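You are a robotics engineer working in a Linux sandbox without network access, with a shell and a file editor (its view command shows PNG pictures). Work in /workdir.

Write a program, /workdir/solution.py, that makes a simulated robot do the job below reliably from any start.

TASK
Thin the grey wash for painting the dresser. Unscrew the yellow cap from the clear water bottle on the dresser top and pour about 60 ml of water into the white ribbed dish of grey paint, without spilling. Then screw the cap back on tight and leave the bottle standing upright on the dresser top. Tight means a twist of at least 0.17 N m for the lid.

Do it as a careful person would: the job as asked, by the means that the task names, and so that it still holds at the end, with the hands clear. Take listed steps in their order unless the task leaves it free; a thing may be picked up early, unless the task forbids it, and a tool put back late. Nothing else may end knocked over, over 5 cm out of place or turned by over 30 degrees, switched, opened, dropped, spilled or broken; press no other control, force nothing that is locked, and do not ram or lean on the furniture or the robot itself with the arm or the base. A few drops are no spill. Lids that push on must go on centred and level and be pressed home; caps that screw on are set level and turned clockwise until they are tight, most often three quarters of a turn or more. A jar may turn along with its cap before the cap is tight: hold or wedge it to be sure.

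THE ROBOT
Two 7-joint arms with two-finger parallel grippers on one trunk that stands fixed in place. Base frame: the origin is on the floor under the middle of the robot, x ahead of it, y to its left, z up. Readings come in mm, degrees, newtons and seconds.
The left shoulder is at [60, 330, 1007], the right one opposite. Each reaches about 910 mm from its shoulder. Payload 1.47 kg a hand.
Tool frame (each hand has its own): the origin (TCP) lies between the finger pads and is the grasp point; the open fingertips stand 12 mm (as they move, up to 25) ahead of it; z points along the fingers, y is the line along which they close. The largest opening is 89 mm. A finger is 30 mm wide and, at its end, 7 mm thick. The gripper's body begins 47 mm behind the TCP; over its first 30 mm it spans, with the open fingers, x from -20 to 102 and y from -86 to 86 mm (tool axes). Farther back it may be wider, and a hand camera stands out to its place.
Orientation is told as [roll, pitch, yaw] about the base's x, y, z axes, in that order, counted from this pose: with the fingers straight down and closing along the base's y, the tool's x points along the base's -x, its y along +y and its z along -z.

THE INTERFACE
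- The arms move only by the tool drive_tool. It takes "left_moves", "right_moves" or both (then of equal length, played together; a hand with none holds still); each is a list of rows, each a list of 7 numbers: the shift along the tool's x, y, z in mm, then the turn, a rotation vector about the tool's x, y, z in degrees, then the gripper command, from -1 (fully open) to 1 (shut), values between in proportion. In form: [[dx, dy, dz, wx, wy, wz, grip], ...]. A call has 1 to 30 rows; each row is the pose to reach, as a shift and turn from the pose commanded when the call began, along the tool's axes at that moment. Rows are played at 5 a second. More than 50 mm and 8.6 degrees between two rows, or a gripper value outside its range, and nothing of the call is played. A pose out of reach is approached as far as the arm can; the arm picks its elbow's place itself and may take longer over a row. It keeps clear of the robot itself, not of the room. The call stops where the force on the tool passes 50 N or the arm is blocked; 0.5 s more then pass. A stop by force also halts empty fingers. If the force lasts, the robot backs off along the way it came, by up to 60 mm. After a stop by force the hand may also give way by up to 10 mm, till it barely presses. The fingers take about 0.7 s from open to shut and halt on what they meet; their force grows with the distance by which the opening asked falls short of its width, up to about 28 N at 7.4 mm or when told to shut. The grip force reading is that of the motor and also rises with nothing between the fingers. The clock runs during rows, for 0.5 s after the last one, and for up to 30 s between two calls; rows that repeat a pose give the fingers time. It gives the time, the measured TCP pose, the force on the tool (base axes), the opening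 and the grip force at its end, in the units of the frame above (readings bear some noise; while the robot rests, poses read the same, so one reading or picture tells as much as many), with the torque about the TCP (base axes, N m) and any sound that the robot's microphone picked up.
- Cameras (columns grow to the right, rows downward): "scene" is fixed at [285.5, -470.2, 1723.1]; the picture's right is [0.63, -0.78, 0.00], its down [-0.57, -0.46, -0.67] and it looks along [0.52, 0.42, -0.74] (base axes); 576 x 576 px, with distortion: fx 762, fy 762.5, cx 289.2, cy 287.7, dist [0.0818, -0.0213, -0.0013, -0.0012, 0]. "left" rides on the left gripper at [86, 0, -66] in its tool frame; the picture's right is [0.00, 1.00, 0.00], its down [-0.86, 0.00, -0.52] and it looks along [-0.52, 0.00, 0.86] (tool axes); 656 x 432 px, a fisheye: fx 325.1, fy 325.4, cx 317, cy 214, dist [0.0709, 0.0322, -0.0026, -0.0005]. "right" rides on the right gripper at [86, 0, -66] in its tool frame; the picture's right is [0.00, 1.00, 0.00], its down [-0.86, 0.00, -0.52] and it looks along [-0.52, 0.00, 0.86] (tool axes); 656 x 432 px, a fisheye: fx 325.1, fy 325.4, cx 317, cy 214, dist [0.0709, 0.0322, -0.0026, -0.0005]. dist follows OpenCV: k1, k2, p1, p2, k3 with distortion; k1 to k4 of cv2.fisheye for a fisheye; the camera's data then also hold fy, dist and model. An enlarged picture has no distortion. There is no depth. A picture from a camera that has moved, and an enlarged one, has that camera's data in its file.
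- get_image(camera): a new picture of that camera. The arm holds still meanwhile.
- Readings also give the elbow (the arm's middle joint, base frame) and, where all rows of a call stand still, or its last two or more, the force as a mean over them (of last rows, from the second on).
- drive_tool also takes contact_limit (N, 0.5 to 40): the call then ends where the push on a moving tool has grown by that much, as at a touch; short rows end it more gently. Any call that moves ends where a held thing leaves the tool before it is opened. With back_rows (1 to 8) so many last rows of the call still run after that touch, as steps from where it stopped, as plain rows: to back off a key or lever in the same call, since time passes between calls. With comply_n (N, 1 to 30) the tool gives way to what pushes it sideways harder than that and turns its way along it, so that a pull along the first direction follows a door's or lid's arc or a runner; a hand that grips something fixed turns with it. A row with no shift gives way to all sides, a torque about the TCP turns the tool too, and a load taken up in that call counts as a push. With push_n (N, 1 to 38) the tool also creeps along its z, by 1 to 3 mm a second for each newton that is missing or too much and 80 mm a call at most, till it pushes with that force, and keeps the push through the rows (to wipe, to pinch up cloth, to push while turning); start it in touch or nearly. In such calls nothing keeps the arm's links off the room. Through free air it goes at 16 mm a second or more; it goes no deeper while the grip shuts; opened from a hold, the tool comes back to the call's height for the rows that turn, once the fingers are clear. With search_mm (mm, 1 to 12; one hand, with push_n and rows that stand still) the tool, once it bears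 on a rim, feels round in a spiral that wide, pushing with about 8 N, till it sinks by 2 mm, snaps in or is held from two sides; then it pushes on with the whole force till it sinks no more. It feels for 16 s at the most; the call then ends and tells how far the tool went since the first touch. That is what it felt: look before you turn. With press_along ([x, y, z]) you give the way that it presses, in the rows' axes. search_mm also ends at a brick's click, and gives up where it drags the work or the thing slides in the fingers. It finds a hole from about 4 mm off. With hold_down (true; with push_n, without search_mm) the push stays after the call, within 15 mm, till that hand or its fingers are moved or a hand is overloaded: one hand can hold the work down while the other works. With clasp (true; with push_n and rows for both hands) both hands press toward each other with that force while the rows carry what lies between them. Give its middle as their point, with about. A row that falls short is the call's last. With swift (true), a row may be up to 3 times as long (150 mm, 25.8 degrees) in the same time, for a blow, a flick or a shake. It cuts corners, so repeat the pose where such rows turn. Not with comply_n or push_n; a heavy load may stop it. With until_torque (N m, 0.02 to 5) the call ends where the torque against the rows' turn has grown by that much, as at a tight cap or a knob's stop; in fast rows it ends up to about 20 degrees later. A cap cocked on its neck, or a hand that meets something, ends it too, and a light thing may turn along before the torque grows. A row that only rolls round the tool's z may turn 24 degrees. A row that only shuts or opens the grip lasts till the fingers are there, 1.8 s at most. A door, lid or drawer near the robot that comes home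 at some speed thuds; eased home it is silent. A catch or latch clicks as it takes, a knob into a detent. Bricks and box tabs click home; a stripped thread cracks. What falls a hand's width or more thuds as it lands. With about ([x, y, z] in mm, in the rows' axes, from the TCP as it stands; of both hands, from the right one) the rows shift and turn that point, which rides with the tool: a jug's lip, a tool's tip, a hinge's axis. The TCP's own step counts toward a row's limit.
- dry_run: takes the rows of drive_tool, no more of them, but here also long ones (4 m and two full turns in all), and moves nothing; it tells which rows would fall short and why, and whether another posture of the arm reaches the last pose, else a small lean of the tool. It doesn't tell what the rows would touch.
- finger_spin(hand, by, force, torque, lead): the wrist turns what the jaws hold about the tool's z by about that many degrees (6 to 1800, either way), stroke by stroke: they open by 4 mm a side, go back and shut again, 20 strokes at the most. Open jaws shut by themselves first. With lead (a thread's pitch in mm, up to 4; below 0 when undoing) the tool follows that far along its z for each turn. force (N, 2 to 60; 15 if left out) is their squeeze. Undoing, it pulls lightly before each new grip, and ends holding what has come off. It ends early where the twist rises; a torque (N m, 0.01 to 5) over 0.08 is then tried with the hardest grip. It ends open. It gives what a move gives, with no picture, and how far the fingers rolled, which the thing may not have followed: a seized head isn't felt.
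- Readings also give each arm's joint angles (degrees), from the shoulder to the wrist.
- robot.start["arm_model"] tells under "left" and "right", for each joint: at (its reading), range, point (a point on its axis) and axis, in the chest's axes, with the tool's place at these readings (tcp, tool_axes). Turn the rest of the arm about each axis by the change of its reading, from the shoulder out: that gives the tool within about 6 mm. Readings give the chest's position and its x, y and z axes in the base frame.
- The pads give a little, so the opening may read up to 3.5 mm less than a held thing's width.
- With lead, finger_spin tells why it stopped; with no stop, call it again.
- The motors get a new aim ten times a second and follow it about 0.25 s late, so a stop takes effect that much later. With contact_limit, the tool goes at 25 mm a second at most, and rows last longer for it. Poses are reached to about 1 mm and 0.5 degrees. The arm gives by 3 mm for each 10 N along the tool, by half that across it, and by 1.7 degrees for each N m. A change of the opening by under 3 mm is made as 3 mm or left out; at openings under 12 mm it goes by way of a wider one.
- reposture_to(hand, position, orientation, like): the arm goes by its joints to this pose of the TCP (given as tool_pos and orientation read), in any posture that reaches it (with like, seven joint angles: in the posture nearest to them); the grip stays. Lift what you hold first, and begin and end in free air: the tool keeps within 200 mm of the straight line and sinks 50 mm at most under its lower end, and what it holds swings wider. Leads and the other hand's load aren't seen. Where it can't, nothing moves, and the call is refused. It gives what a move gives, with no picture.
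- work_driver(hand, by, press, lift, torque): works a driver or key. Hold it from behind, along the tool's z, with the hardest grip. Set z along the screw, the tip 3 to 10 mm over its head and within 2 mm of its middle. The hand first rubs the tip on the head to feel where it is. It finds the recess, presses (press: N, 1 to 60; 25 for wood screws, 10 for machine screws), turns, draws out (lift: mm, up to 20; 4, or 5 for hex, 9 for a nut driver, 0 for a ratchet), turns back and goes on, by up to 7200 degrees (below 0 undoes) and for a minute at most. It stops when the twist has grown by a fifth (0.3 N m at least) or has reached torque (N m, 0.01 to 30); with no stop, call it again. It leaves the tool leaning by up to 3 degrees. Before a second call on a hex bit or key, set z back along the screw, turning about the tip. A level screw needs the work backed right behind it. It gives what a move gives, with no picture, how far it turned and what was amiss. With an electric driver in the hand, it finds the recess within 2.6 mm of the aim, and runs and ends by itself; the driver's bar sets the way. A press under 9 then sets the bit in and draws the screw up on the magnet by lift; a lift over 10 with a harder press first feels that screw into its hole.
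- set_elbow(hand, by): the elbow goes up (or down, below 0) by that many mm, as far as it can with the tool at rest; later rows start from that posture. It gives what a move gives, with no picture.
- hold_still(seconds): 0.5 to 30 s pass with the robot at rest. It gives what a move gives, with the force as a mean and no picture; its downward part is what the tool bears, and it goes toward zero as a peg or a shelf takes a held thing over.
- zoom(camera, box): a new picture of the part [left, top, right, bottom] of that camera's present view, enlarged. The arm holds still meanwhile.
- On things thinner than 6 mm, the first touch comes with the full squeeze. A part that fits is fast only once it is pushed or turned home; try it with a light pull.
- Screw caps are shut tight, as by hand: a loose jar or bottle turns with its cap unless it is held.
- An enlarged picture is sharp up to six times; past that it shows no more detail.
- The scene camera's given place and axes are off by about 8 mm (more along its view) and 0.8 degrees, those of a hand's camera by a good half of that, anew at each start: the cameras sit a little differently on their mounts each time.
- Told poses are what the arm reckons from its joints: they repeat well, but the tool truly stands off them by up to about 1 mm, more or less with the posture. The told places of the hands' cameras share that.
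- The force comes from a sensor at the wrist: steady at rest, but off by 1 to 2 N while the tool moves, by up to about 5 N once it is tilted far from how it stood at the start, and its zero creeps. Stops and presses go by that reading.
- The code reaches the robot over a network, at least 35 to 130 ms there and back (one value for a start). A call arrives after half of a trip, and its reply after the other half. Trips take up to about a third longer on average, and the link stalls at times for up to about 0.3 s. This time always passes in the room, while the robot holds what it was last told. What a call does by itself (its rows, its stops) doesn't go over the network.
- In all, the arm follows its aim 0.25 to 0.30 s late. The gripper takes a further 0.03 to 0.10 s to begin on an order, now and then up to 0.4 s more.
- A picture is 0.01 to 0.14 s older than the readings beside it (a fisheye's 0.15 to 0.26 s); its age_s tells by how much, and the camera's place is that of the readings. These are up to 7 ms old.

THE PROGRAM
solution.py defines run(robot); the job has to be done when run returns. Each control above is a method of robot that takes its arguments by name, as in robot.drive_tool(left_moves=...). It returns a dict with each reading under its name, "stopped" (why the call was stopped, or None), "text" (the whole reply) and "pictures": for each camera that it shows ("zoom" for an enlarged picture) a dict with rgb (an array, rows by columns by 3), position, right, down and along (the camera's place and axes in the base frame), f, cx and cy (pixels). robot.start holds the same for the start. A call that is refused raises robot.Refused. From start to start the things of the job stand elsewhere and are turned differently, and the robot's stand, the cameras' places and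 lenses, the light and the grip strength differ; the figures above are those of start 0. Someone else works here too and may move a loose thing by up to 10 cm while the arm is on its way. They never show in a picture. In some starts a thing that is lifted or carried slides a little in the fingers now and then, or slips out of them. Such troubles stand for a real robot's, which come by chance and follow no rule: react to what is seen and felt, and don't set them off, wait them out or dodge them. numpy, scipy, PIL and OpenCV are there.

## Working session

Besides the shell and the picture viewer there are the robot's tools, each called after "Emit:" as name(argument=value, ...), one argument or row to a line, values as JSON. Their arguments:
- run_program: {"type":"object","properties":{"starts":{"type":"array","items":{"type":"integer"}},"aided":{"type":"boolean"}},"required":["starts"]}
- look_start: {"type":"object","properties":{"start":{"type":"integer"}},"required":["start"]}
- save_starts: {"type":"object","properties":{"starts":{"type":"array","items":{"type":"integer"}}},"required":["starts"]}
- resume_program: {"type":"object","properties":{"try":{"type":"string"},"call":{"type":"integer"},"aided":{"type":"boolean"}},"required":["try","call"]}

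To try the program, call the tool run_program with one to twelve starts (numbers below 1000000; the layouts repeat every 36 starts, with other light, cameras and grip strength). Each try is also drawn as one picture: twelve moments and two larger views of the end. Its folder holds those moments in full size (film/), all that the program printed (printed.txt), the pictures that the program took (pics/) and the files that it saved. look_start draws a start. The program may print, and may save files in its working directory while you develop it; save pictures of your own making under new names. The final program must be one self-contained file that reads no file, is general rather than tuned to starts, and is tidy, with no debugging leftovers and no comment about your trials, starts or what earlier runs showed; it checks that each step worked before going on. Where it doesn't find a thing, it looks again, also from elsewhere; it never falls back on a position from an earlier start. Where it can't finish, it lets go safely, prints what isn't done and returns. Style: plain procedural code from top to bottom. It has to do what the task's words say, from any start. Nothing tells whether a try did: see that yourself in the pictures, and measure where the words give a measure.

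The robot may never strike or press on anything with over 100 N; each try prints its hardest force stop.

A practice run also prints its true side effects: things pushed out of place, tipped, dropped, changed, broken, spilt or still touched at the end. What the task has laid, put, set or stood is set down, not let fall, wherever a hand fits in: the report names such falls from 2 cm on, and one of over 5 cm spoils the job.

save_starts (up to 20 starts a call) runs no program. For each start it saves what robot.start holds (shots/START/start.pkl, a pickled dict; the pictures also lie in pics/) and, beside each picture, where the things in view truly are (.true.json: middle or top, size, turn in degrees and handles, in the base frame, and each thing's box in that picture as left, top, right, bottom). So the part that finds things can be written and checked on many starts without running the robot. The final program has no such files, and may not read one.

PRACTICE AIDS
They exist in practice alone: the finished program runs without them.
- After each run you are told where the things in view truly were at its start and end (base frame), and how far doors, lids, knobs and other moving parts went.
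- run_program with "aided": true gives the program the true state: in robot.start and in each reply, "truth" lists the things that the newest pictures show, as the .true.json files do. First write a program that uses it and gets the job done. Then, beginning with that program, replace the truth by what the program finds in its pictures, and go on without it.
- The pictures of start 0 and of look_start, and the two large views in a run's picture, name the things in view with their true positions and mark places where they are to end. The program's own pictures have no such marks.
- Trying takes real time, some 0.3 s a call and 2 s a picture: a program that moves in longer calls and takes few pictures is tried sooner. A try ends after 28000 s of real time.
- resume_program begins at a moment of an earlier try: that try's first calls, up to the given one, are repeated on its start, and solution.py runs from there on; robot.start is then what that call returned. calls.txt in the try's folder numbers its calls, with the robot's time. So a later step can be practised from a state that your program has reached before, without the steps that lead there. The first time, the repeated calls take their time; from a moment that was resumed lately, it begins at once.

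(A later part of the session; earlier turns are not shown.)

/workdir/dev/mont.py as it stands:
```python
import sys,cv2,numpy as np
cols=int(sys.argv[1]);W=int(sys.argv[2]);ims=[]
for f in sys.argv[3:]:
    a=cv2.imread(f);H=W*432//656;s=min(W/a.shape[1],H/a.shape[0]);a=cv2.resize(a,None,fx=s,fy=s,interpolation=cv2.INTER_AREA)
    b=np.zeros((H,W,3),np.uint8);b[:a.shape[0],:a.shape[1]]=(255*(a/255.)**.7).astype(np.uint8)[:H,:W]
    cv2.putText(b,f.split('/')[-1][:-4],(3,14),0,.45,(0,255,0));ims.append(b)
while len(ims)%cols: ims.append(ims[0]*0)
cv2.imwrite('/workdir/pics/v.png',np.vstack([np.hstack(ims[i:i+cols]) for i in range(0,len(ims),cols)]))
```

```bash
cd /workdir/dev; cat p3_see.py; cat dbg.py boot.py build.sh; ls /workdir /workdir/tries 2>/dev/null | tail -30
```

```text
# ---------------------------------------------------------------- pictures

def picture(camera):
    view = dict(job.robot.get_image(camera=camera)["pictures"][camera])
    if camera in HANDS:
        view["position"] = view["position"] + pose_of(camera)[1] @ job.mount_error[camera]
    return view


def camera_axes(view):
    return np.array([view["right"], view["down"], view["along"]], float)


def distort(view, x, y):
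    """Lens model: from the ideal picture plane (for a fisheye, angles) to the real one."""
    k = view.get("dist")
    r2 = x * x + y * y
    if view.get("model") == "fisheye":
        gain = 1 + r2 * (k[0] + r2 * (k[1] + r2 * (k[2] + r2 * k[3])))
        return x * gain, y * gain
    if k is None:
        return x, y
    r2 = np.minimum(r2, 1.5)
    gain = 1 + r2 * (k[0] + r2 * (k[1] + r2 * k[4]))
    return (x * gain + 2 * k[2] * x * y + k[3] * (r2 + 2 * x * x),
            y * gain + k[2] * (r2 + 2 * y * y) + 2 * k[3] * x * y)


def project(view, points):
    x, y, z = np.moveaxis((np.asarray(points, float) - view["position"]) @ camera_axes(view).T, -1, 0)
    if view.get("model") == "fisheye":
        off = np.hypot(x, y) + 1e-9
        scale = np.minimum(np.arctan2(off, z), 1.6) / off
    else:
        scale = 1 / np.maximum(z, 1e-3)
    x, y = distort(view, x * scale, y * scale)
    return np.stack([view["f"] * x + view["cx"], view.get("fy", view["f"]) * y + view["cy"]], -1)


def rays(view, pixels):
    pixels = np.asarray(pixels, float)
    u = (pixels[..., 0] - view["cx"]) / view["f"]
    v = (pixels[..., 1] - view["cy"]) / view.get("fy", view["f"])
    x, y = u, v
    for _ in range(15):
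        du, dv = distort(view, x, y)
        x, y = x + 0.8 * (u - du), y + 0.8 * (v - dv)
    off = np.hypot(x, y) + 1e-9
    z = off / np.tan(off) if view.get("model") == "fisheye" else np.ones_like(x)
    ray = np.stack([x, y, z], -1) @ camera_axes(view)
    return ray / np.linalg.norm(ray, axis=-1, keepdims=True)


def sample(view, image, points):
    """The image's values at these points in space; nan outside the picture."""
    pixels = np.clip(project(view, points), -1e4, 1e4).astype(np.float32)
    flat = pixels.reshape(-1, pixels.shape[-2], 2)
    values = cv2.remap(image.astype(np.float32), flat[..., 0], flat[..., 1], cv2.INTER_LINEAR,
                       borderMode=cv2.BORDER_CONSTANT, borderValue=(np.nan,) * 4)
    return values.reshape(pixels.shape[:-1] + image.shape[2:])


def circle(radius, height, count=48):
    angles = np.linspace(0, 2 * np.pi, count, endpoint=False)
    return np.stack([radius * np.cos(angles), radius * np.sin(angles), np.full(count, float(height))], -1)


def outline(*circles):
    return np.vstack([circle(radius, height) for radius, height in circles])


CAP_SHAPE = outline((13.6, 6.5), (15.2, 4.9), (15.2, -6.5))
RING_SHAPE = outline((15.3, 2.0), (15.3, -2.0))
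CAPPED_SHAPE = np.vstack([CAP_SHAPE, RING_SHAPE + (RING_MIDDLE - CAP_MIDDLE) * UP])


def yellow_blobs(view):
    """Outlines (as pixels) of the strongly yellow patches in a picture, with their glossy parts."""
    red, green, blue = np.moveaxis(cv2.GaussianBlur(view["rgb"].astype(np.float32), (0, 0), 0.8), -1, 0)
    strength = np.minimum(red, green) - blue
    hue = (green - blue) / np.maximum(red - blue, 1)
    purity = np.where((strength > 18) & (red > 0.92 * green), strength / np.maximum(red, 1), 0)
    labels, _ = ndimage.label(ndimage.binary_dilation(purity > 0.4, iterations=2))
    blobs = []
    for index, box in enumerate(ndimage.find_objects(labels), 1):
        box = tuple(slice(max(0, part.start - 14), part.stop + 14) for part in box)
        core = (labels[box] == index) & (purity[box] > 0.4)
        if core.sum() < 12:
            continue
        best = core & (strength[box] >= 0.6 * np.percentile(strength[box][core], 80))
        unlike = abs(hue[box] - np.median(hue[box][best]))
        share = strength[box] / np.median(strength[box][best])
        alike = (core & (unlike < 0.07) & (share > 0.36)) | ((purity[box] > 0.22) & (unlike < 0.14) & (share > 0.55))
        pieces, _ = ndimage.label(ndimage.binary_opening(alike, np.ones((2, 2))))
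        own = np.isin(pieces, pieces[best]) & (pieces > 0)
        if own.sum() < 12:
            continue
        near = cv2.dilate(own.astype(np.uint8), np.ones((3, 3), np.uint8), iterations=2)
        peak = ndimage.maximum_filter(np.where(own, strength[box], 0), 7)
        share = np.where(near, strength[box] / np.maximum(peak, 1), 0)
        fine = cv2.resize(share.astype(np.float32), None, fx=4, fy=4, interpolation=cv2.INTER_LINEAR) > 0.5
        hull = cv2.convexHull(np.argwhere(fine)[:, ::-1].astype(np.int32))[:, 0]
        pixels = (hull + 0.5) / 4 - 0.5 + [box[1].start, box[0].start]
        cut = pixels.min() < 1.5 or (pixels.max(0) > np.array(red.shape[::-1]) - 2.5).any()
        blobs.append(SimpleNamespace(pixels=pixels, middle=(pixels.min(0) + pixels.max(0)) / 2, cut=cut,
                                     area=fine.sum() / 16, filled=fine.sum() / max(1, cv2.contourArea(hull))))
    return blobs


def fit_outline(view, blob, shape, height=None, upper_half=False):
    """Where a convex shape must be to show as this blob, at a given height or at any.

    Returns the place and the mean misfit of the two outlines in mm.
    """
    eye = np.array(view["position"], float)
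    ahead = rays(view, blob.middle)
    across = np.cross(ahead, view["down"])
    across /= np.linalg.norm(across)
    angles = np.linspace(0, 2 * np.pi, 32, endpoint=False)
    ways = np.outer(np.cos(angles), across) + np.outer(np.sin(angles), np.cross(ahead, across))
    if upper_half:
        ways = ways[ways @ view["down"] < 0.1]

    def extent(vectors):
        return ((vectors @ ways.T) / np.maximum(vectors @ ahead, 1e-3)[:, None]).max(0)

    seen = extent(rays(view, blob.pixels))
    if height is None:
        distance = extent(shape + 200 * ahead).mean() * 200 / seen.mean()
    else:
        distance = float(np.clip((height - eye[2]) / min(ahead[2], -0.02), 30, 5000))
    guess = eye + distance * ahead

    def place(values):
        return values if height is None else np.append(values, height)

    values = guess if height is None else guess[:2]
    for loss in ("soft_l1", "cauchy"):
        fit = least_squares(lambda trial: (extent(shape + place(trial) - eye) - seen) * distance, values,
                            loss=loss, f_scale=0.25, max_nfev=30)
        values = fit.x
    return place(values), float(np.abs(fit.fun).mean())


def over_dresser(place):
    return 380 < place[0] < 1000 and abs(place[1]) < 650


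def find_bottle(views):
    """The yellow cap on its bottle, where at least two cameras agree on it; else None."""
    found = []
    for number, view in enumerate(views):
        for blob in yellow_blobs(view):
            if blob.filled < 0.7 or blob.cut:
                continue
            place, misfit = fit_outline(view, blob, CAPPED_SHAPE, job.top + CAP_MIDDLE)
            if over_dresser(place) and misfit < 4.5:
                found.append((number, place, place - view["position"]))
    best = None
    for _, place, _ in found:
        weight, total, seen_by = np.zeros((3, 3)), np.zeros(3), set()
        for number, other, sight in found:
            distance = np.linalg.norm(sight)
            sideways = np.eye(3) - np.outer(sight, sight) / distance ** 2
            if number not in seen_by and np.linalg.norm(sideways @ (other - place)) < 18 + 0.025 * distance:
                seen_by.add(number)
                weight += sideways / (distance + 300) ** 2
                total += sideways @ other / (distance + 300) ** 2
        if len(seen_by) >= 2 and (best is None or len(seen_by) > best[0]):
            best = len(seen_by), np.linalg.solve(weight[:2, :2], total[:2] - weight[:2, 2] * place[2])
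    return None if best is None else best[1]


def robot_mask(view):
    """The pixels that the white arms may cover."""
    height, width = view["rgb"].shape[:2]
    sights = rays(view, np.stack(np.meshgrid(np.arange(1.5, width, 4), np.arange(1.5, height, 4)), -1))
    covered = np.zeros(sights.shape[:2], bool)
    for hand in HANDS:
        (position, axes), elbow = pose_of(hand), reading(hand, "elbow")
        wrist = position - HAND_LENGTH * axes[:, 2]
        arm = np.vstack([np.linspace(wrist + 55 * UP, elbow, 6), np.linspace(elbow, job.shoulder[hand], 5)])
        centres = np.vstack([position + HAND_BALLS[6:, :3] @ axes.T, arm]) - view["position"]
        for centre, radius in zip(centres, np.r_[HAND_BALLS[6:, 3] + 14, np.full(len(arm), 95)]):
            distance = np.linalg.norm(centre)
            if distance > 150:
                covered |= sights @ centre > np.sqrt(distance ** 2 - radius ** 2)
    return cv2.resize(covered.astype(np.uint8), (width, height), interpolation=cv2.INTER_NEAREST) > 0


def dish_match(view, xs, ys):
    """For a grid of places, how much the picture looks like a pale dish on dark wood there."""
    grey = cv2.GaussianBlur(view["rgb"].min(2).astype(np.float32), (0, 0), 0.7)
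    bright = np.where(robot_mask(view), np.nan, np.log(grey + 8))
    grid = np.stack(np.meshgrid(xs, ys, [job.top], indexing="ij"), -1)[:, :, 0]
    facing = np.arctan2(view["position"][1] - grid[..., 1], view["position"][0] - grid[..., 0])

    def at(radius, height, angle):
        angle = facing + np.radians(angle)
        offset = np.stack([radius * np.cos(angle), radius * np.sin(angle), np.full_like(angle, height)], -1)
        return sample(view, bright, grid + offset)

    steps = [at(43, 48, angle) - at(58, 50, angle) for angle in range(105, 256, 25)]
    steps += [at(45, 8, angle) - at(57, 0, angle) for angle in range(-75, 76, 25)]
    steps += [at(44, height, angle) - at(58, height, angle) for angle in (-90, 90) for height in (20, 40)]
    seen = np.isfinite(steps).sum(0)
    return np.nansum(np.clip(steps, -0.3, 0.8), 0) / np.maximum(0.85 * seen + 0.15 * len(steps), 10) / 0.8


def find_dish(views, near=None, reach=130):
    """The dish, from as many views as show it; else None."""
    if near is None:
        xs, ys = np.arange(job.front + 20, job.front + DRESSER_DEPTH, 4.0), np.arange(-500, 550, 4.0)
    else:
        xs, ys = (np.arange(middle - reach, middle + reach, 3.0) for middle in near[:2])
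    matches = [dish_match(view, xs, ys) for view in views]
    total = sum(ndimage.maximum_filter(np.maximum(match, 0) ** 3, 5) for match in matches)
    i, j = np.unravel_index(np.argmax(ndimage.gaussian_filter(total, 1)), total.shape)
    window = np.s_[max(0, i - 6):i + 7, max(0, j - 6):j + 7]
    places, weights = [], []
    for view, match in zip(views, matches):
        part = match[window]
        if part.max() > 0.68:
            share = np.maximum(part - 0.9 * part.max(), 0)
            places.append([share.sum(1) @ xs[window[0]], share.sum(0) @ ys[window[1]]] / share.sum())
            weights.append(part.max() ** 4 / np.linalg.norm(above(places[-1], 0) - view["position"]) ** 2)
    return np.average(places, 0, weights) if places else None


def map_dresser(views):
    """Find the front edge of the dresser top, and which parts of the top are bare wood."""
    xs, ys = np.arange(340, 1060, 4.0), np.arange(-600, 700, 4.0)
    grid = np.stack(np.meshgrid(xs, ys, [job.top], indexing="ij"), -1)[:, :, 0]
    tops = [np.log(sample(view, cv2.GaussianBlur(view["rgb"].astype(np.float32), (0, 0), 1), grid) + 6)
            for view in views]
    with warnings.catch_warnings():
        warnings.simplefilter("ignore")
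        across = np.nanmean([np.nanmedian(top[:, (ys > -300) & (ys < 400)], 1) for top in tops], 0)
    rise = np.nan_to_num(np.roll(across, -2, 0) - np.roll(across, 2, 0))
    back = xs[np.argmax(np.where((xs > 780) & (xs < 1040), rise.mean(1), 0))]
    job.front = xs[np.argmax(np.where(abs(xs - back + DRESSER_DEPTH) < 45, rise[:, 0] - 1.3 * rise[:, 1], -9))]
    on_top = ((xs > job.front + 6) & (xs < back - 10))[:, None] & np.ones(len(ys), bool)
    bare = np.zeros(on_top.shape, bool)
    for top in tops:
        light, redness = top[..., 1], ndimage.gaussian_filter(top[..., 0] - top[..., 1], 1)
        usual = on_top & (abs(ys - 50) < 350) & np.isfinite(redness)
        bare |= (light < np.median(light[usual]) + 0.55) & (redness > np.percentile(redness[usual], 25) - 0.1)
    things = ndimage.binary_opening(on_top & ~bare, iterations=1)
    job.map = SimpleNamespace(x=xs[0], y=ys[0], cell=4.0, things=things, grid=grid)


def mark_clutter():
    """Take the bottle and the dish off the map, and note where the things at the dresser's ends begin."""
    x, y = job.map.grid[..., 0], job.map.grid[..., 1]
    from_bottle, from_dish = (np.hypot(x - place[0], y - place[1]) for place in (job.bottle, job.dish))
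    things = job.map.things & (from_bottle > BOTTLE_RADIUS + 15) & (from_dish > DISH_RADIUS + 15)
    job.map.free = job.map.cell * ndimage.distance_transform_edt(~things)
    at_left = things & (x > job.front + 260) & (y > 280) & (from_bottle > 110) & (from_dish > 110)
    job.left_end = np.percentile(y[at_left], 2) - 40 if at_left.sum() > 30 else 360.0
    job.left_end = max(job.left_end, job.bottle[1] + 70)
    job.right_end = min(-280.0, job.dish[1] - 65, job.bottle[1] - 90)


def find_yellow(view, shape, near, reach, height=None, upper_half=False):
    """The place of a yellow part of this shape, within reach of where it is expected; else None."""
    fits = [fit_outline(view, blob, shape, height, upper_half) for blob in yellow_blobs(view)
            if not blob.cut and blob.area > 40]
    #D note("yellow", [(p - near, round(m, 2)) for p, m in fits if np.linalg.norm(p - near) < 2 * reach])
    fits = [(misfit, place) for place, misfit in fits if misfit < 2.0 and np.linalg.norm(place - near) < reach]
    return min(fits, key=lambda fit: fit[0])[1] if fits else None


def arc(view, centre, angles):
    """Level unit vectors round the dish, counted from the side that is farthest from the camera."""
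    away = centre - view["position"]
    angles = np.arctan2(away[1], away[0]) + np.radians(angles)
    return np.stack([np.cos(angles), np.sin(angles), 0 * angles], -1)


def fit_rim(view, centre, spans=(14, 5, 3)):
    """The middle of the dish's rim, from its far edge against the wood; None if that doesn't show."""
    bright = np.log(cv2.GaussianBlur(view["rgb"].min(2).astype(np.float32), (0, 0), 0.8) + 8)
    eye = np.array(view["position"], float)
    for span in spans:
        radii = DISH_RADIUS + np.arange(-span, span + 0.1, 0.25)
        points = centre + radii[None, :, None] * arc(view, centre, np.arange(-110, 111, 3))[:, None]
        values = sample(view, bright, points)
        drop = np.nan_to_num(values[:, :-4] - values[:, 4:])
        edge = drop.max(1) > 0.12
        if edge.sum() < 20:
            return None
        sights = points[np.arange(len(points)), drop.argmax(1) + 2][edge] - eye

        def misfit(middle):
            on_rim = eye + sights * (middle[2] - eye[2]) / sights[:, 2:] - middle
            return np.append(np.hypot(on_rim[:, 0], on_rim[:, 1]) - DISH_RADIUS,
                             0.03 * (middle[2] - job.top - DISH_HEIGHT))

        fit = least_squares(misfit, centre, loss="cauchy", f_scale=0.4)
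        centre = fit.x
    return centre if (np.abs(fit.fun) < 0.5).sum() > 20 else None


WALL_DEPTHS = np.arange(8.0, 40.0, 0.2)


def wall_strip(view, rim):
    """The far inner wall of the dish, unrolled: log colour by depth under the rim and by angle."""
    points = rim + DISH_INNER_RADIUS * arc(view, rim, np.arange(-70, 70.1, 0.5)) - WALL_DEPTHS[:, None, None] * UP
    return np.log(sample(view, view["rgb"], points) + 4)


def level_depth(strip, deepest):
    """How far under the rim the liquid stands.

    Running water shows as a step to a darker, bluer wall; wash at rest lies in a dark line of shadow.
    """
    strip = ndimage.gaussian_filter1d(strip[:, np.isfinite(strip).all((0, 2))], 3, axis=1)
    allowed = (WALL_DEPTHS > 14) & (WALL_DEPTHS < deepest)
    drop = np.median(ndimage.gaussian_filter1d(strip @ [-2.0, -0.3, 1.3], 2.5, axis=0, order=1), 1) * allowed
    edge = WALL_DEPTHS[drop.argmax()]
    bright = np.median(strip.mean(2) - strip[20:60].mean((0, 2)), 1)
    bend = ndimage.gaussian_filter1d(bright, 6, order=2, mode="nearest")
    bend *= allowed & (WALL_DEPTHS > edge - 1) & (WALL_DEPTHS < edge + 4.5)
    line_depth = WALL_DEPTHS[bend.argmax()]
    lighter = np.interp(line_depth + 3.5, WALL_DEPTHS, bright) - np.interp(line_depth, WALL_DEPTHS, bright)
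    score = bend if lighter > 0.07 else drop
    near = abs(WALL_DEPTHS - WALL_DEPTHS[score.argmax()]) < 1.5
    #D job.strength = edge, line_depth, lighter, drop.max() / 0.2
    depth = np.average(WALL_DEPTHS[near], weights=np.maximum(score[near] - 0.6 * score.max(), 1e-12))
    return float(depth - SHADOW_DEPTH * (score is bend))




np.set_printoptions(precision=1, suppress=True, linewidth=220)
LOG = open("log.txt", "w")


def note(*a):
    print(f"[{job.reply.get('clock')}]", *a, file=LOG, flush=True)


def state(h):
    r = job.reply
    return f"p{np.array(r[h+'_tool_pos'])} o{np.array(r[h+'_orientation'])} F{r[h+'_force']} T{r[h+'_wrist_torque']} w{r[h+'_width']} q{np.round(r[h+'_joint angles']).astype(int)}"


def tail():
    return " | ".join(l for l in job.reply["text"].split("\n") if not l.startswith(("left_", "right_", "chest", "clock")) and "joints allow" not in l)


class Spy:
    def __init__(self, robot):
        self.robot, self.start, self.Refused, self.n = robot, robot.start, robot.Refused, 0
        self.rel, self.at = {}, {}

    def __getattr__(self, name):
        def call(**k):
            r = getattr(self.robot, name)(**k)
            self.n += 1
            if r.get("stopped"):
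                note("  STOP", self.n, name, r["stopped"][:110])
            for l in r["text"].split("\n"):
                if "sound" in l.lower() or "short" in l.lower() or "heard" in l.lower():
                    note("  TEXT", self.n, l[:160])
            if name != "get_image" and r.get("truth") and hasattr(job, "holder"):
                t = {x["name"]: x for x in r["truth"]}
                for n, h, lo in (("water bottle", job.holder, 20), ("lid", job.capper, 5)):
                    if n in t and r[h + "_width"] > 10 and job.grip[h] > 0.9 and k.get(h + "_moves", [[1]])[-1][-1] > 0.9:
                        A = axes_of(r[h + "_orientation"])
                        rel = np.append(A.T @ (np.array(t[n]["centre"]) - r[h + "_tool_pos"]), t[n]["tilt"] - (job.tilt if lo == 20 else 0))
                        old = self.rel.get(n)
                        if old is None and lo == 20 and "mount" not in self.at:
                            self.at["mount"] = note("  first grip", rel)
                        if old is not None and np.abs(rel - old).max() > 2.2:
                            note("  TRUE SLIDE", self.n, name, n, old, "->", rel, "w", r[h + "_width"], "z", round(r[h + "_tool_pos"][2] - 863))
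                        if old is None or np.abs(rel - old).max() > 2.2:
                            self.rel[n] = rel
                    elif job.grip[h] < 0.9:
                        self.rel.pop(n, None)
                for n in ("paint dish", "paint brush") + (("water bottle",) if job.grip[job.holder] < -0.9 else ()):
                    if n in t:
                        if n in self.at and flat_distance(self.at[n], t[n]["centre"]) > 4:
                            note("  TRUE MOVED", self.n, n, self.at[n], t[n]["centre"], "tcp", r[job.holder + "_tool_pos"])
                        self.at[n] = t[n]["centre"]
                if job.grip[job.holder] > -0.9:
                    self.at.pop("water bottle", None)
            if name == "get_image":
                t = {x["name"]: x for x in r.get("truth") or []}
                print("   pic", self.n, k["camera"], *[f"{n[:7]} {t[n]['centre']} t{t[n]['tilt']}" for n in ("water bottle", "lid", "paint dish") if n in t], file=LOG, flush=True)
            return r
        return call


def debug_start(robot):
    job.robot = Spy(robot)


def snapshot():
    for h in HANDS:
        note(h, state(h))
    for c in ("left", "right", "scene"):
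        picture(c)


_run = run


def run(robot):
    try:
        _run(robot)
    except Exception as e:
        import traceback
        note("EXC", repr(e), [f.name for f in traceback.extract_tb(e.__traceback__)][2:])
        print("EXC", repr(e))
        job.reply = robot.hold_still(seconds=1)
        snapshot()


def boot(robot, holder, bottle, tight):
    job.robot, job.reply, job.top = Spy(robot), robot.start, DRESSER_HEIGHT
    job.capped, job.slid, job.tilt = False, 0.0, 0.0
    job.reply = robot.hold_still(seconds=0.5)
    job.aim = {hand: pose_of(hand) for hand in HANDS}
    job.grip = {hand: SHUT for hand in HANDS}
    job.shoulder = {hand: np.array([60, SIDE[hand] * 330, 1007.]) for hand in HANDS}
    job.holder, job.capper, job.bottle, job.tight_height = holder, OTHER[holder], np.array(bottle), tight


def lid():
    t = {x["name"]: x for x in job.robot.get_image(camera=job.capper).get("truth") or []}
    return [(t[n]["centre"], t[n]["tilt"]) for n in ("lid", "water bottle") if n in t]


#!/bin/bash
# build.sh [final] [extra.py]
cd /workdir/dev
if [ "$1" = final ]; then cat p1_move.py p2_plan.py p3_see.py p4_job.py | grep -v '^ *#D ' > ../solution.py
else cat p1_move.py p2_plan.py p3_see.py p4_job.py dbg.py $2 | sed 's/#D //' > ../solution.py; fi
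python -m py_compile ../solution.py; rm -rf ../__pycache__; wc -l ../solution.py
/workdir:
dev
pics
runs
shots
solution.py
start0
survey.py
```

```bash
cd /workdir; ls runs | tail -20; cat runs/021_start66/log.txt | grep -v "pic\|yellow" | tail -50; cat runs/021_start66/printed.txt; sed -n 75,105p runs/021_start66/calls.txt
```

```text
019_start23
019_start24
020_start21
020_start25
020_start26
020_start27
020_start28
020_start29
020_start30
020_start31
020_start32
020_start33
020_start34
020_start35
021_start36
021_start38
021_start57
021_start65
021_start66
021_start67
[1.4] dish seen {'left': array([ 850. , -220.9]), 'right': array([ 826.4, -208.7]), 'scene': array([ 845.6, -238.1])}
[1.4] plan right 460.0 [555.2 161.9] [ 836.5 -213.7] namespace(cost=228.15960913416285, grasp=70, pour=30, place=array([555.2, 161.9]), heading=70)
[20.7] mount 30 [ -1.1  -0.1  -8.  550.6 165.4]
[29.0]   first grip [-7.9 -0.4  2.2  0. ]
[33.7] dish by left [ 848.4 -220.4] last [ 850.  -220.9]
[49.2] neck [552.  167.9] half [-6.2 -3.9  0. ] from tcp [1.5 2.5]
[51.8]   STOP 46 drive_tool stopped in row 9 (left hand): the force on the tool changed by as much as was asked; the commanded pose now li
[54.1]   STOP 47 drive_tool stopped in row 3 (left hand): the force on the tool changed by as much as was asked; the commanded pose now li
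[55.3] cap top 231.7
[65.7]   STOP 57 finger_spin it has come off its thread and is still held
[84.1] spun -900 6.599999999999909 p[ 552.4  167.8 1073.1] o[ -0.3   0.3 -43. ] F[0.2, -0.3, 0.1] T[0.05, 0.02, 0.0] w30.7 q[ 24   8  -6  89   1  83 155] fingers rolled: -281.0 | strokes: 3 | stopped: it has come off its thread and is still held
[87.9] cap seen -5.533637972249984
[91.2] dish by left [ 839.2 -225.9] last [ 848.4 -220.4]
[91.2] carry 10 15.0 26
[109.1]   carried False 3.42 False 59.5
[109.1]   STOP 69 drive_tool stopped in row 7 (right hand): the force on the tool changed by as much as was asked; the commanded pose now l
[111.3] down at 0.20000000000004547 59.5
[125.7] carry 10 15.0 3
[130.1]   carried False 2.84 True 59.2
[130.1] dish by left None last [ 839.2 -225.9]
[130.1] dish by scene [ 848.4 -239. ] last [ 845.6 -238.1]
[130.1]   TRUE SLIDE 90 drive_tool water bottle [-8.4  0.2  2.8  0. ] -> [-42.1   4.3  -0.3 -12. ] w 55.7 z 131
[133.4] NOT DONE pouring 60 ml the right hand did not reach its place
[133.4] left p[ 605.6  209.7 1116. ] o[  -0.5   -0.2 -120.9] F[0.0, -0.3, 0.2] T[0.06, 0.0, -0.01] w30.7 q[13 20 -1 67  0 94 71]
[133.4] right p[ 786.3 -135.8  994.1] o[-90.5  45.6 119.6] F[3.4, -4.1, 2.4] T[-0.08, -0.54, 0.12] w55.7 q[   3   32    9   99  151   43 -119]
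[133.4]   TRUE SLIDE 94 drive_tool water bottle [-42.1   4.3  -0.3 -12. ] -> [-50.4  -6.   -0.6  15. ] w 50.9 z 153
[136.6] NOT DONE putting the bottle back and capping it the right hand did not reach its place
[136.6] left p[ 605.2  210.  1116.3] o[  -0.5   -0.2 -120.9] F[0.0, -0.3, 0.2] T[0.07, 0.0, 0.0] w30.7 q[13 20 -1 67  0 94 71]
[136.6] right p[ 762.8  -89.2 1016.1] o[-114.6   87.3   96. ] F[-2.2, 3.7, 16.2] T[0.99, 0.19, 0.07] w50.9 q[  13   28    3  102  157   42 -162]
[142.7]   STOP 101 drive_tool stopped in row 14 (left hand): the force on the tool changed by as much as was asked; the commanded pose now l
[146.1] down at 10.899999999999977 30.7
[146.1]   STOP 102 drive_tool stopped in row 2 (left hand): the force on the tool changed by as much as was asked; the commanded pose now li
[147.1] down at 11.100000000000023 30.7
[154.2]   STOP 106 drive_tool stopped in row 2 (right hand): the force on the tool changed by as much as was asked; the commanded pose now l
[155.2] down at 44.700000000000045 50.4
[157.6]   TRUE MOVED 109 water bottle [745.0, -73.0, 966.0] [739.0, -67.0, 965.0] tcp [711.6, -119.0, 1002.9]
The bottle has slid in the fingers.
Not done: pouring 60 ml: the right hand did not reach its place.
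Not done: putting the bottle back and capping it: the right hand did not reach its place.
75 116.8 s drive_tool
76 117.7 s drive_tool
77 118.7 s drive_tool
78 119.8 s hold_still
79 121.0 s drive_tool
80 122.8 s drive_tool
81 124.0 s drive_tool
82 125.7 s drive_tool
83 126.7 s drive_tool
84 127.9 s hold_still
85 128.9 s drive_tool
86 130.1 s hold_still
87 130.2 s get_image
88 130.3 s get_image
89 130.3 s get_image
90 133.4 s drive_tool
91 133.4 s get_image
92 133.5 s get_image
93 133.6 s get_image
94 136.6 s drive_tool
95 136.7 s get_image
96 136.8 s get_image
97 136.9 s get_image
98 137.7 s drive_tool
99 140.5 s drive_tool
100 142.7 s drive_tool
101 146.1 s drive_tool
102 147.1 s drive_tool
103 148.5 s drive_tool
104 151.1 s drive_tool
105 154.2 s drive_tool
```

```bash
cd /workdir; grep -h "TRUE SLIDE" runs/01[5-9]*/log.txt runs/02*/log.txt | grep "water bottle" | cut -c1-200; cat dev/lg.py dev/d10.py dev/vp.py dev/ed.py
```

```text
[25.1]   TRUE SLIDE 24 drive_tool water bottle [-9.5 -0.7 -1.   0. ] -> [-24.8   0.1  -1.    0. ] w 62.7 z 127
[191.6]   TRUE SLIDE 172 drive_tool water bottle [-8.  -0.   0.5  0. ] -> [-10.9  -0.9  -0.8   1. ] w 58.9 z 146
[73.5]   TRUE SLIDE 50 drive_tool water bottle [-8.5 -0.1  2.3  0. ] -> [-12.4  -0.5   1.3   0. ] w 58.8 z 129
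[121.8]   TRUE SLIDE 115 drive_tool water bottle [-12.4  -0.5   1.3   0. ] -> [-14.6   0.1   1.1   2. ] w 58.8 z 129
[20.8]   TRUE SLIDE 21 drive_tool water bottle [-8.7  0.4  7.8  0. ] -> [-76.7   0.6  12.7   0. ] w 33.9 z 184
[42.2]   TRUE SLIDE 38 drive_tool water bottle [-8.2 -0.1  7.8  0. ] -> [-24.2   0.4   8.9   0. ] w 58.8 z 188
[136.1]   TRUE SLIDE 82 drive_tool water bottle [-8.6  0.2  8.3  0. ] -> [-20.6   0.5  11.6   1. ] w 59.1 z 125
[139.1]   TRUE SLIDE 84 drive_tool water bottle [-20.6   0.5  11.6   1. ] -> [-24.3   0.2  11.7   2. ] w 59.1 z 125
[147.6]   TRUE SLIDE 88 drive_tool water bottle [-24.3   0.2  11.7   2. ] -> [-29.5  -0.8  12.6   0. ] w 59.1 z 130
[23.1]   TRUE SLIDE 21 drive_tool water bottle [-8.3 -0.4  1.   0. ] -> [-22.6  -0.5   2.    3. ] w 58.8 z 126
[139.8]   TRUE SLIDE 106 drive_tool water bottle [-8.8 -0.4  1.   1. ] -> [-12.5  -0.3  -0.4  -0. ] w 58.8 z 97
[114.9]   TRUE SLIDE 62 drive_tool water bottle [-9.7 -0.4 13.9  0. ] -> [-24.7  -0.1  14.    0. ] w 58.9 z 126
[168.4]   TRUE SLIDE 114 drive_tool water bottle [-9.5 -0.3 14.1  0. ] -> [-14.3  -0.7  14.3   0. ] w 59.2 z 123
[332.2]   TRUE SLIDE 272 drive_tool water bottle [-8.9 -0.5 14.   0. ] -> [-15.   -0.6  14.2   1. ] w 58.9 z 125
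[48.1]   TRUE SLIDE 42 drive_tool water bottle [-9.4  0.1  3.3  0. ] -> [-12.3  -0.6   2.5   1. ] w 58.9 z 124
[157.1]   TRUE SLIDE 103 drive_tool water bottle [-9.5 -0.3  3.   0. ] -> [-11.8  -0.7   2.9   0.4] w 58.9 z 98
[34.2]   TRUE SLIDE 36 drive_tool water bottle [-9.6 -0.4  1.9  0. ] -> [-25.4   0.5   1.6   0. ] w 60.1 z 126
[52.7]   TRUE SLIDE 52 drive_tool water bottle [-9.   0.2  2.9  0. ] -> [-25.7   0.3   4.    0. ] w 59.8 z 128
[34.7]   TRUE SLIDE 35 drive_tool water bottle [-8.3  0.4  1.8  0. ] -> [-26.    0.2   0.7   0. ] w 60.3 z 127
[259.4]   TRUE SLIDE 211 finger_spin water bottle [-9.4  0.2  2.2  0. ] -> [-8.3 -0.3 -0.8  0. ] w 59.7 z 110
[158.0]   TRUE SLIDE 132 hold_still water bottle [-9.5 -0.3  2.3  0. ] -> [-12.1   0.6   1.    1. ] w 58.7 z 142
[128.3]   TRUE SLIDE 84 drive_tool water bottle [-7.8  0.   0.5  0. ] -> [-28.4  -0.2   0.8   0. ] w 59.6 z 141
[188.2]   TRUE SLIDE 149 drive_tool water bottle [-28.4  -0.2   0.8   0. ] -> [-31.9  -0.5   0.1   2. ] w 58.8 z 156
[95.5]   TRUE SLIDE 70 drive_tool water bottle [-7.7  0.3  2.   0. ] -> [-9.9 -1.1  0.6  0. ] w 59.5 z 125
[38.6]   TRUE SLIDE 37 drive_tool water bottle [-9.2  0.3  2.5  0. ] -> [-24.3   1.1   2.1   1. ] w 61.5 z 126
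[60.4]   TRUE SLIDE 55 drive_tool water bottle [-8.4  0.9  3.   0. ] -> [-15.7   1.    1.2   2. ] w 58.8 z 125
[70.3]   TRUE SLIDE 59 drive_tool water bottle [-15.7   1.    1.2   2. ] -> [-19.3   1.3   0.6   3. ] w 58.8 z 124
[158.5]   TRUE SLIDE 109 drive_tool water bottle [-8.   1.1  2.2  0. ] -> [-12.6   1.7   1.4   1. ] w 58.8 z 142
[130.1]   TRUE SLIDE 90 drive_tool water bottle [-8.4  0.2  2.8  0. ] -> [-42.1   4.3  -0.3 -12. ] w 55.7 z 131
[133.4]   TRUE SLIDE 94 drive_tool water bottle [-42.1   4.3  -0.3 -12. ] -> [-50.4  -6.   -0.6  15. ] w 50.9 z 153
import sys,glob,re
# compact log view: lg.py RUNPREFIX [all]
for d in sorted(glob.glob(f'/workdir/runs/{sys.argv[1]}*')):
    print('==',d.split('/')[-1]);T=[];full=len(sys.argv)>2
    for l in open(d+'/log.txt'):
        l=l.rstrip()
        if l.startswith('   pic') or ' yellow ' in l: continue
        m=re.match(r'\[([\d.]+)\] T ([\d.]+) ([\d.]+) ([-\d.]+) ([-\d.]+)',l)
        if m: T.append(f'{float(m[2]):.1f}:{float(m[3]):.1f}'+('s' if float(m[4])>.07 else ''));continue
        if 'poured ' in l: continue
        if 'POURED 0.0' in l: continue
        if T: print('   ',' '.join(T[:2]+[".."]+T[-4:] if len(T)>7 else T));T=[]
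        if not full and re.search(r'changed by as much|come off its|STOP.*twist at the wrist rose|cap gripped|\] (undone|neck|carry|spun -|cap seen)|carried False \S+ True|dish now None|POURED 0.0|dish by|dish seen|down at -?[01]\.|\] dish \[',l): continue
        l=re.sub(r' (p|o|F|T|q)\[[^\]]*\]','',l) if not full and 'EXC' not in l and not re.search(r'\] (left|right) ',l) else l
        l=l.replace('fingers rolled: ','').replace('stopped: ','').replace('namespace','').replace('array','').replace('np.float64','').replace('the twist at the wrist rose to the torque asked for','tight')
        print(re.sub(r'(\.\d\d)\d+',r'\1',l)[:230])
# independent check of the poured amount: level in the upright bottle before and after (holder pictures)
exec(open('off.py').read())
H=np.arange(128,62,-0.25)
def upright(v):
    return abs(v['right'][2])<0.03 and abs(v['along'][2]+0.52)<0.04
def strip(v):
    fits=[fit_outline(v,b,RING_SHAPE) for b in yellow_blobs(v) if not b.cut and b.area>900]
    fits=[f for f in fits if f[1]<1.0 and 45<np.linalg.norm(f[0]-v['position'])<95 and abs(f[0][2]-v['position'][2]+7)<32]
    if not fits: return None
    ring=min(fits,key=lambda f:f[1])[0]
    pts=ring+30.5*arc(v,ring,np.arange(-50,50.1,1.25))+(H[:,None,None]-RING_MIDDLE)*UP
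    return np.nan_to_num(sample(v,v['rgb'],pts))
def level(s):
    L=np.log(s+6);c=L[...,2]*0.5+L[...,1]*0.5-L[...,0]
    return c
ims=[];names=[]
for d in sorted(glob.glob(f'/workdir/runs/{sys.argv[1]}*')):
    V=[(f,json.load(open(f[:-4]+'.json'))) for f in sorted(glob.glob(d+'/pics/*.png')) if '/000_' not in f and 'scene' not in f]
    tilted=[i for i,(f,v) in enumerate(V) if abs(v['right'][2])>0.6]
    if not tilted: print(d,'no pour');continue
    hand=V[tilted[0]][0].split('_')[-1]
    pair=[]
    for seq in (V[:tilted[0]][::-1],V[tilted[-1]+1:]):
        for f,v in seq:
            if f.endswith(hand) and upright(v):
                s=strip(pic(f[:-4]))
                if s is not None: pair.append(s);break
    if len(pair)<2: print(d,'no pair');continue
    im=np.hstack(pair);im=np.clip((im-np.percentile(im,3))/(np.percentile(im,97)-np.percentile(im,3))*255,0,255)
    im=cv2.resize(im,None,fx=1.6,fy=1.6)
    for h in range(65,128,5):
        y=int((128-h)/0.25*1.6);im[y,124:136]=[255,0,0]
        if h%10==0: cv2.putText(im,str(h),(137,y+4),0,0.4,(255,255,0))
    cv2.putText(im,d.split('start')[-1],(3,14),0,0.55,(0,255,0),2)
    ims.append(np.pad(im,((0,0),(0,4),(0,0))))
while len(ims)%6: ims.append(ims[0]*0)
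show([np.hstack(ims[i:i+6]) for i in range(0,len(ims),6)],g=0.9)
# vp.py COLS W run:call ...
exec(open('/workdir/dev/off.py').read())
fs=[run_pics(a.split(':')[0])[int(a.split(':')[1])]+'.png' for a in sys.argv[3:]]
os.system(f'python /workdir/dev/mont.py {sys.argv[1]} {sys.argv[2]} '+' '.join(fs))
import re
class F:
    def __init__(s,p): s.p='/workdir/dev/'+p; s.t=open(s.p).read()
    def sub(s,name,new):
        m=re.search(r'^def '+name+r'\(.*?(?=^\n\n(def |# ---|[A-Z_]+ = )|\Z)',s.t,re.S|re.M)
        s.t=s.t[:m.start()]+(new.strip('\n')+'\n' if new else '')+s.t[m.end()+(0 if new else 2):]
    def rep(s,a,b):
        assert s.t.count(a)==1,(a,s.t.count(a)); s.t=s.t.replace(a,b)
    def save(s): open(s.p,'w').write(s.t)
```

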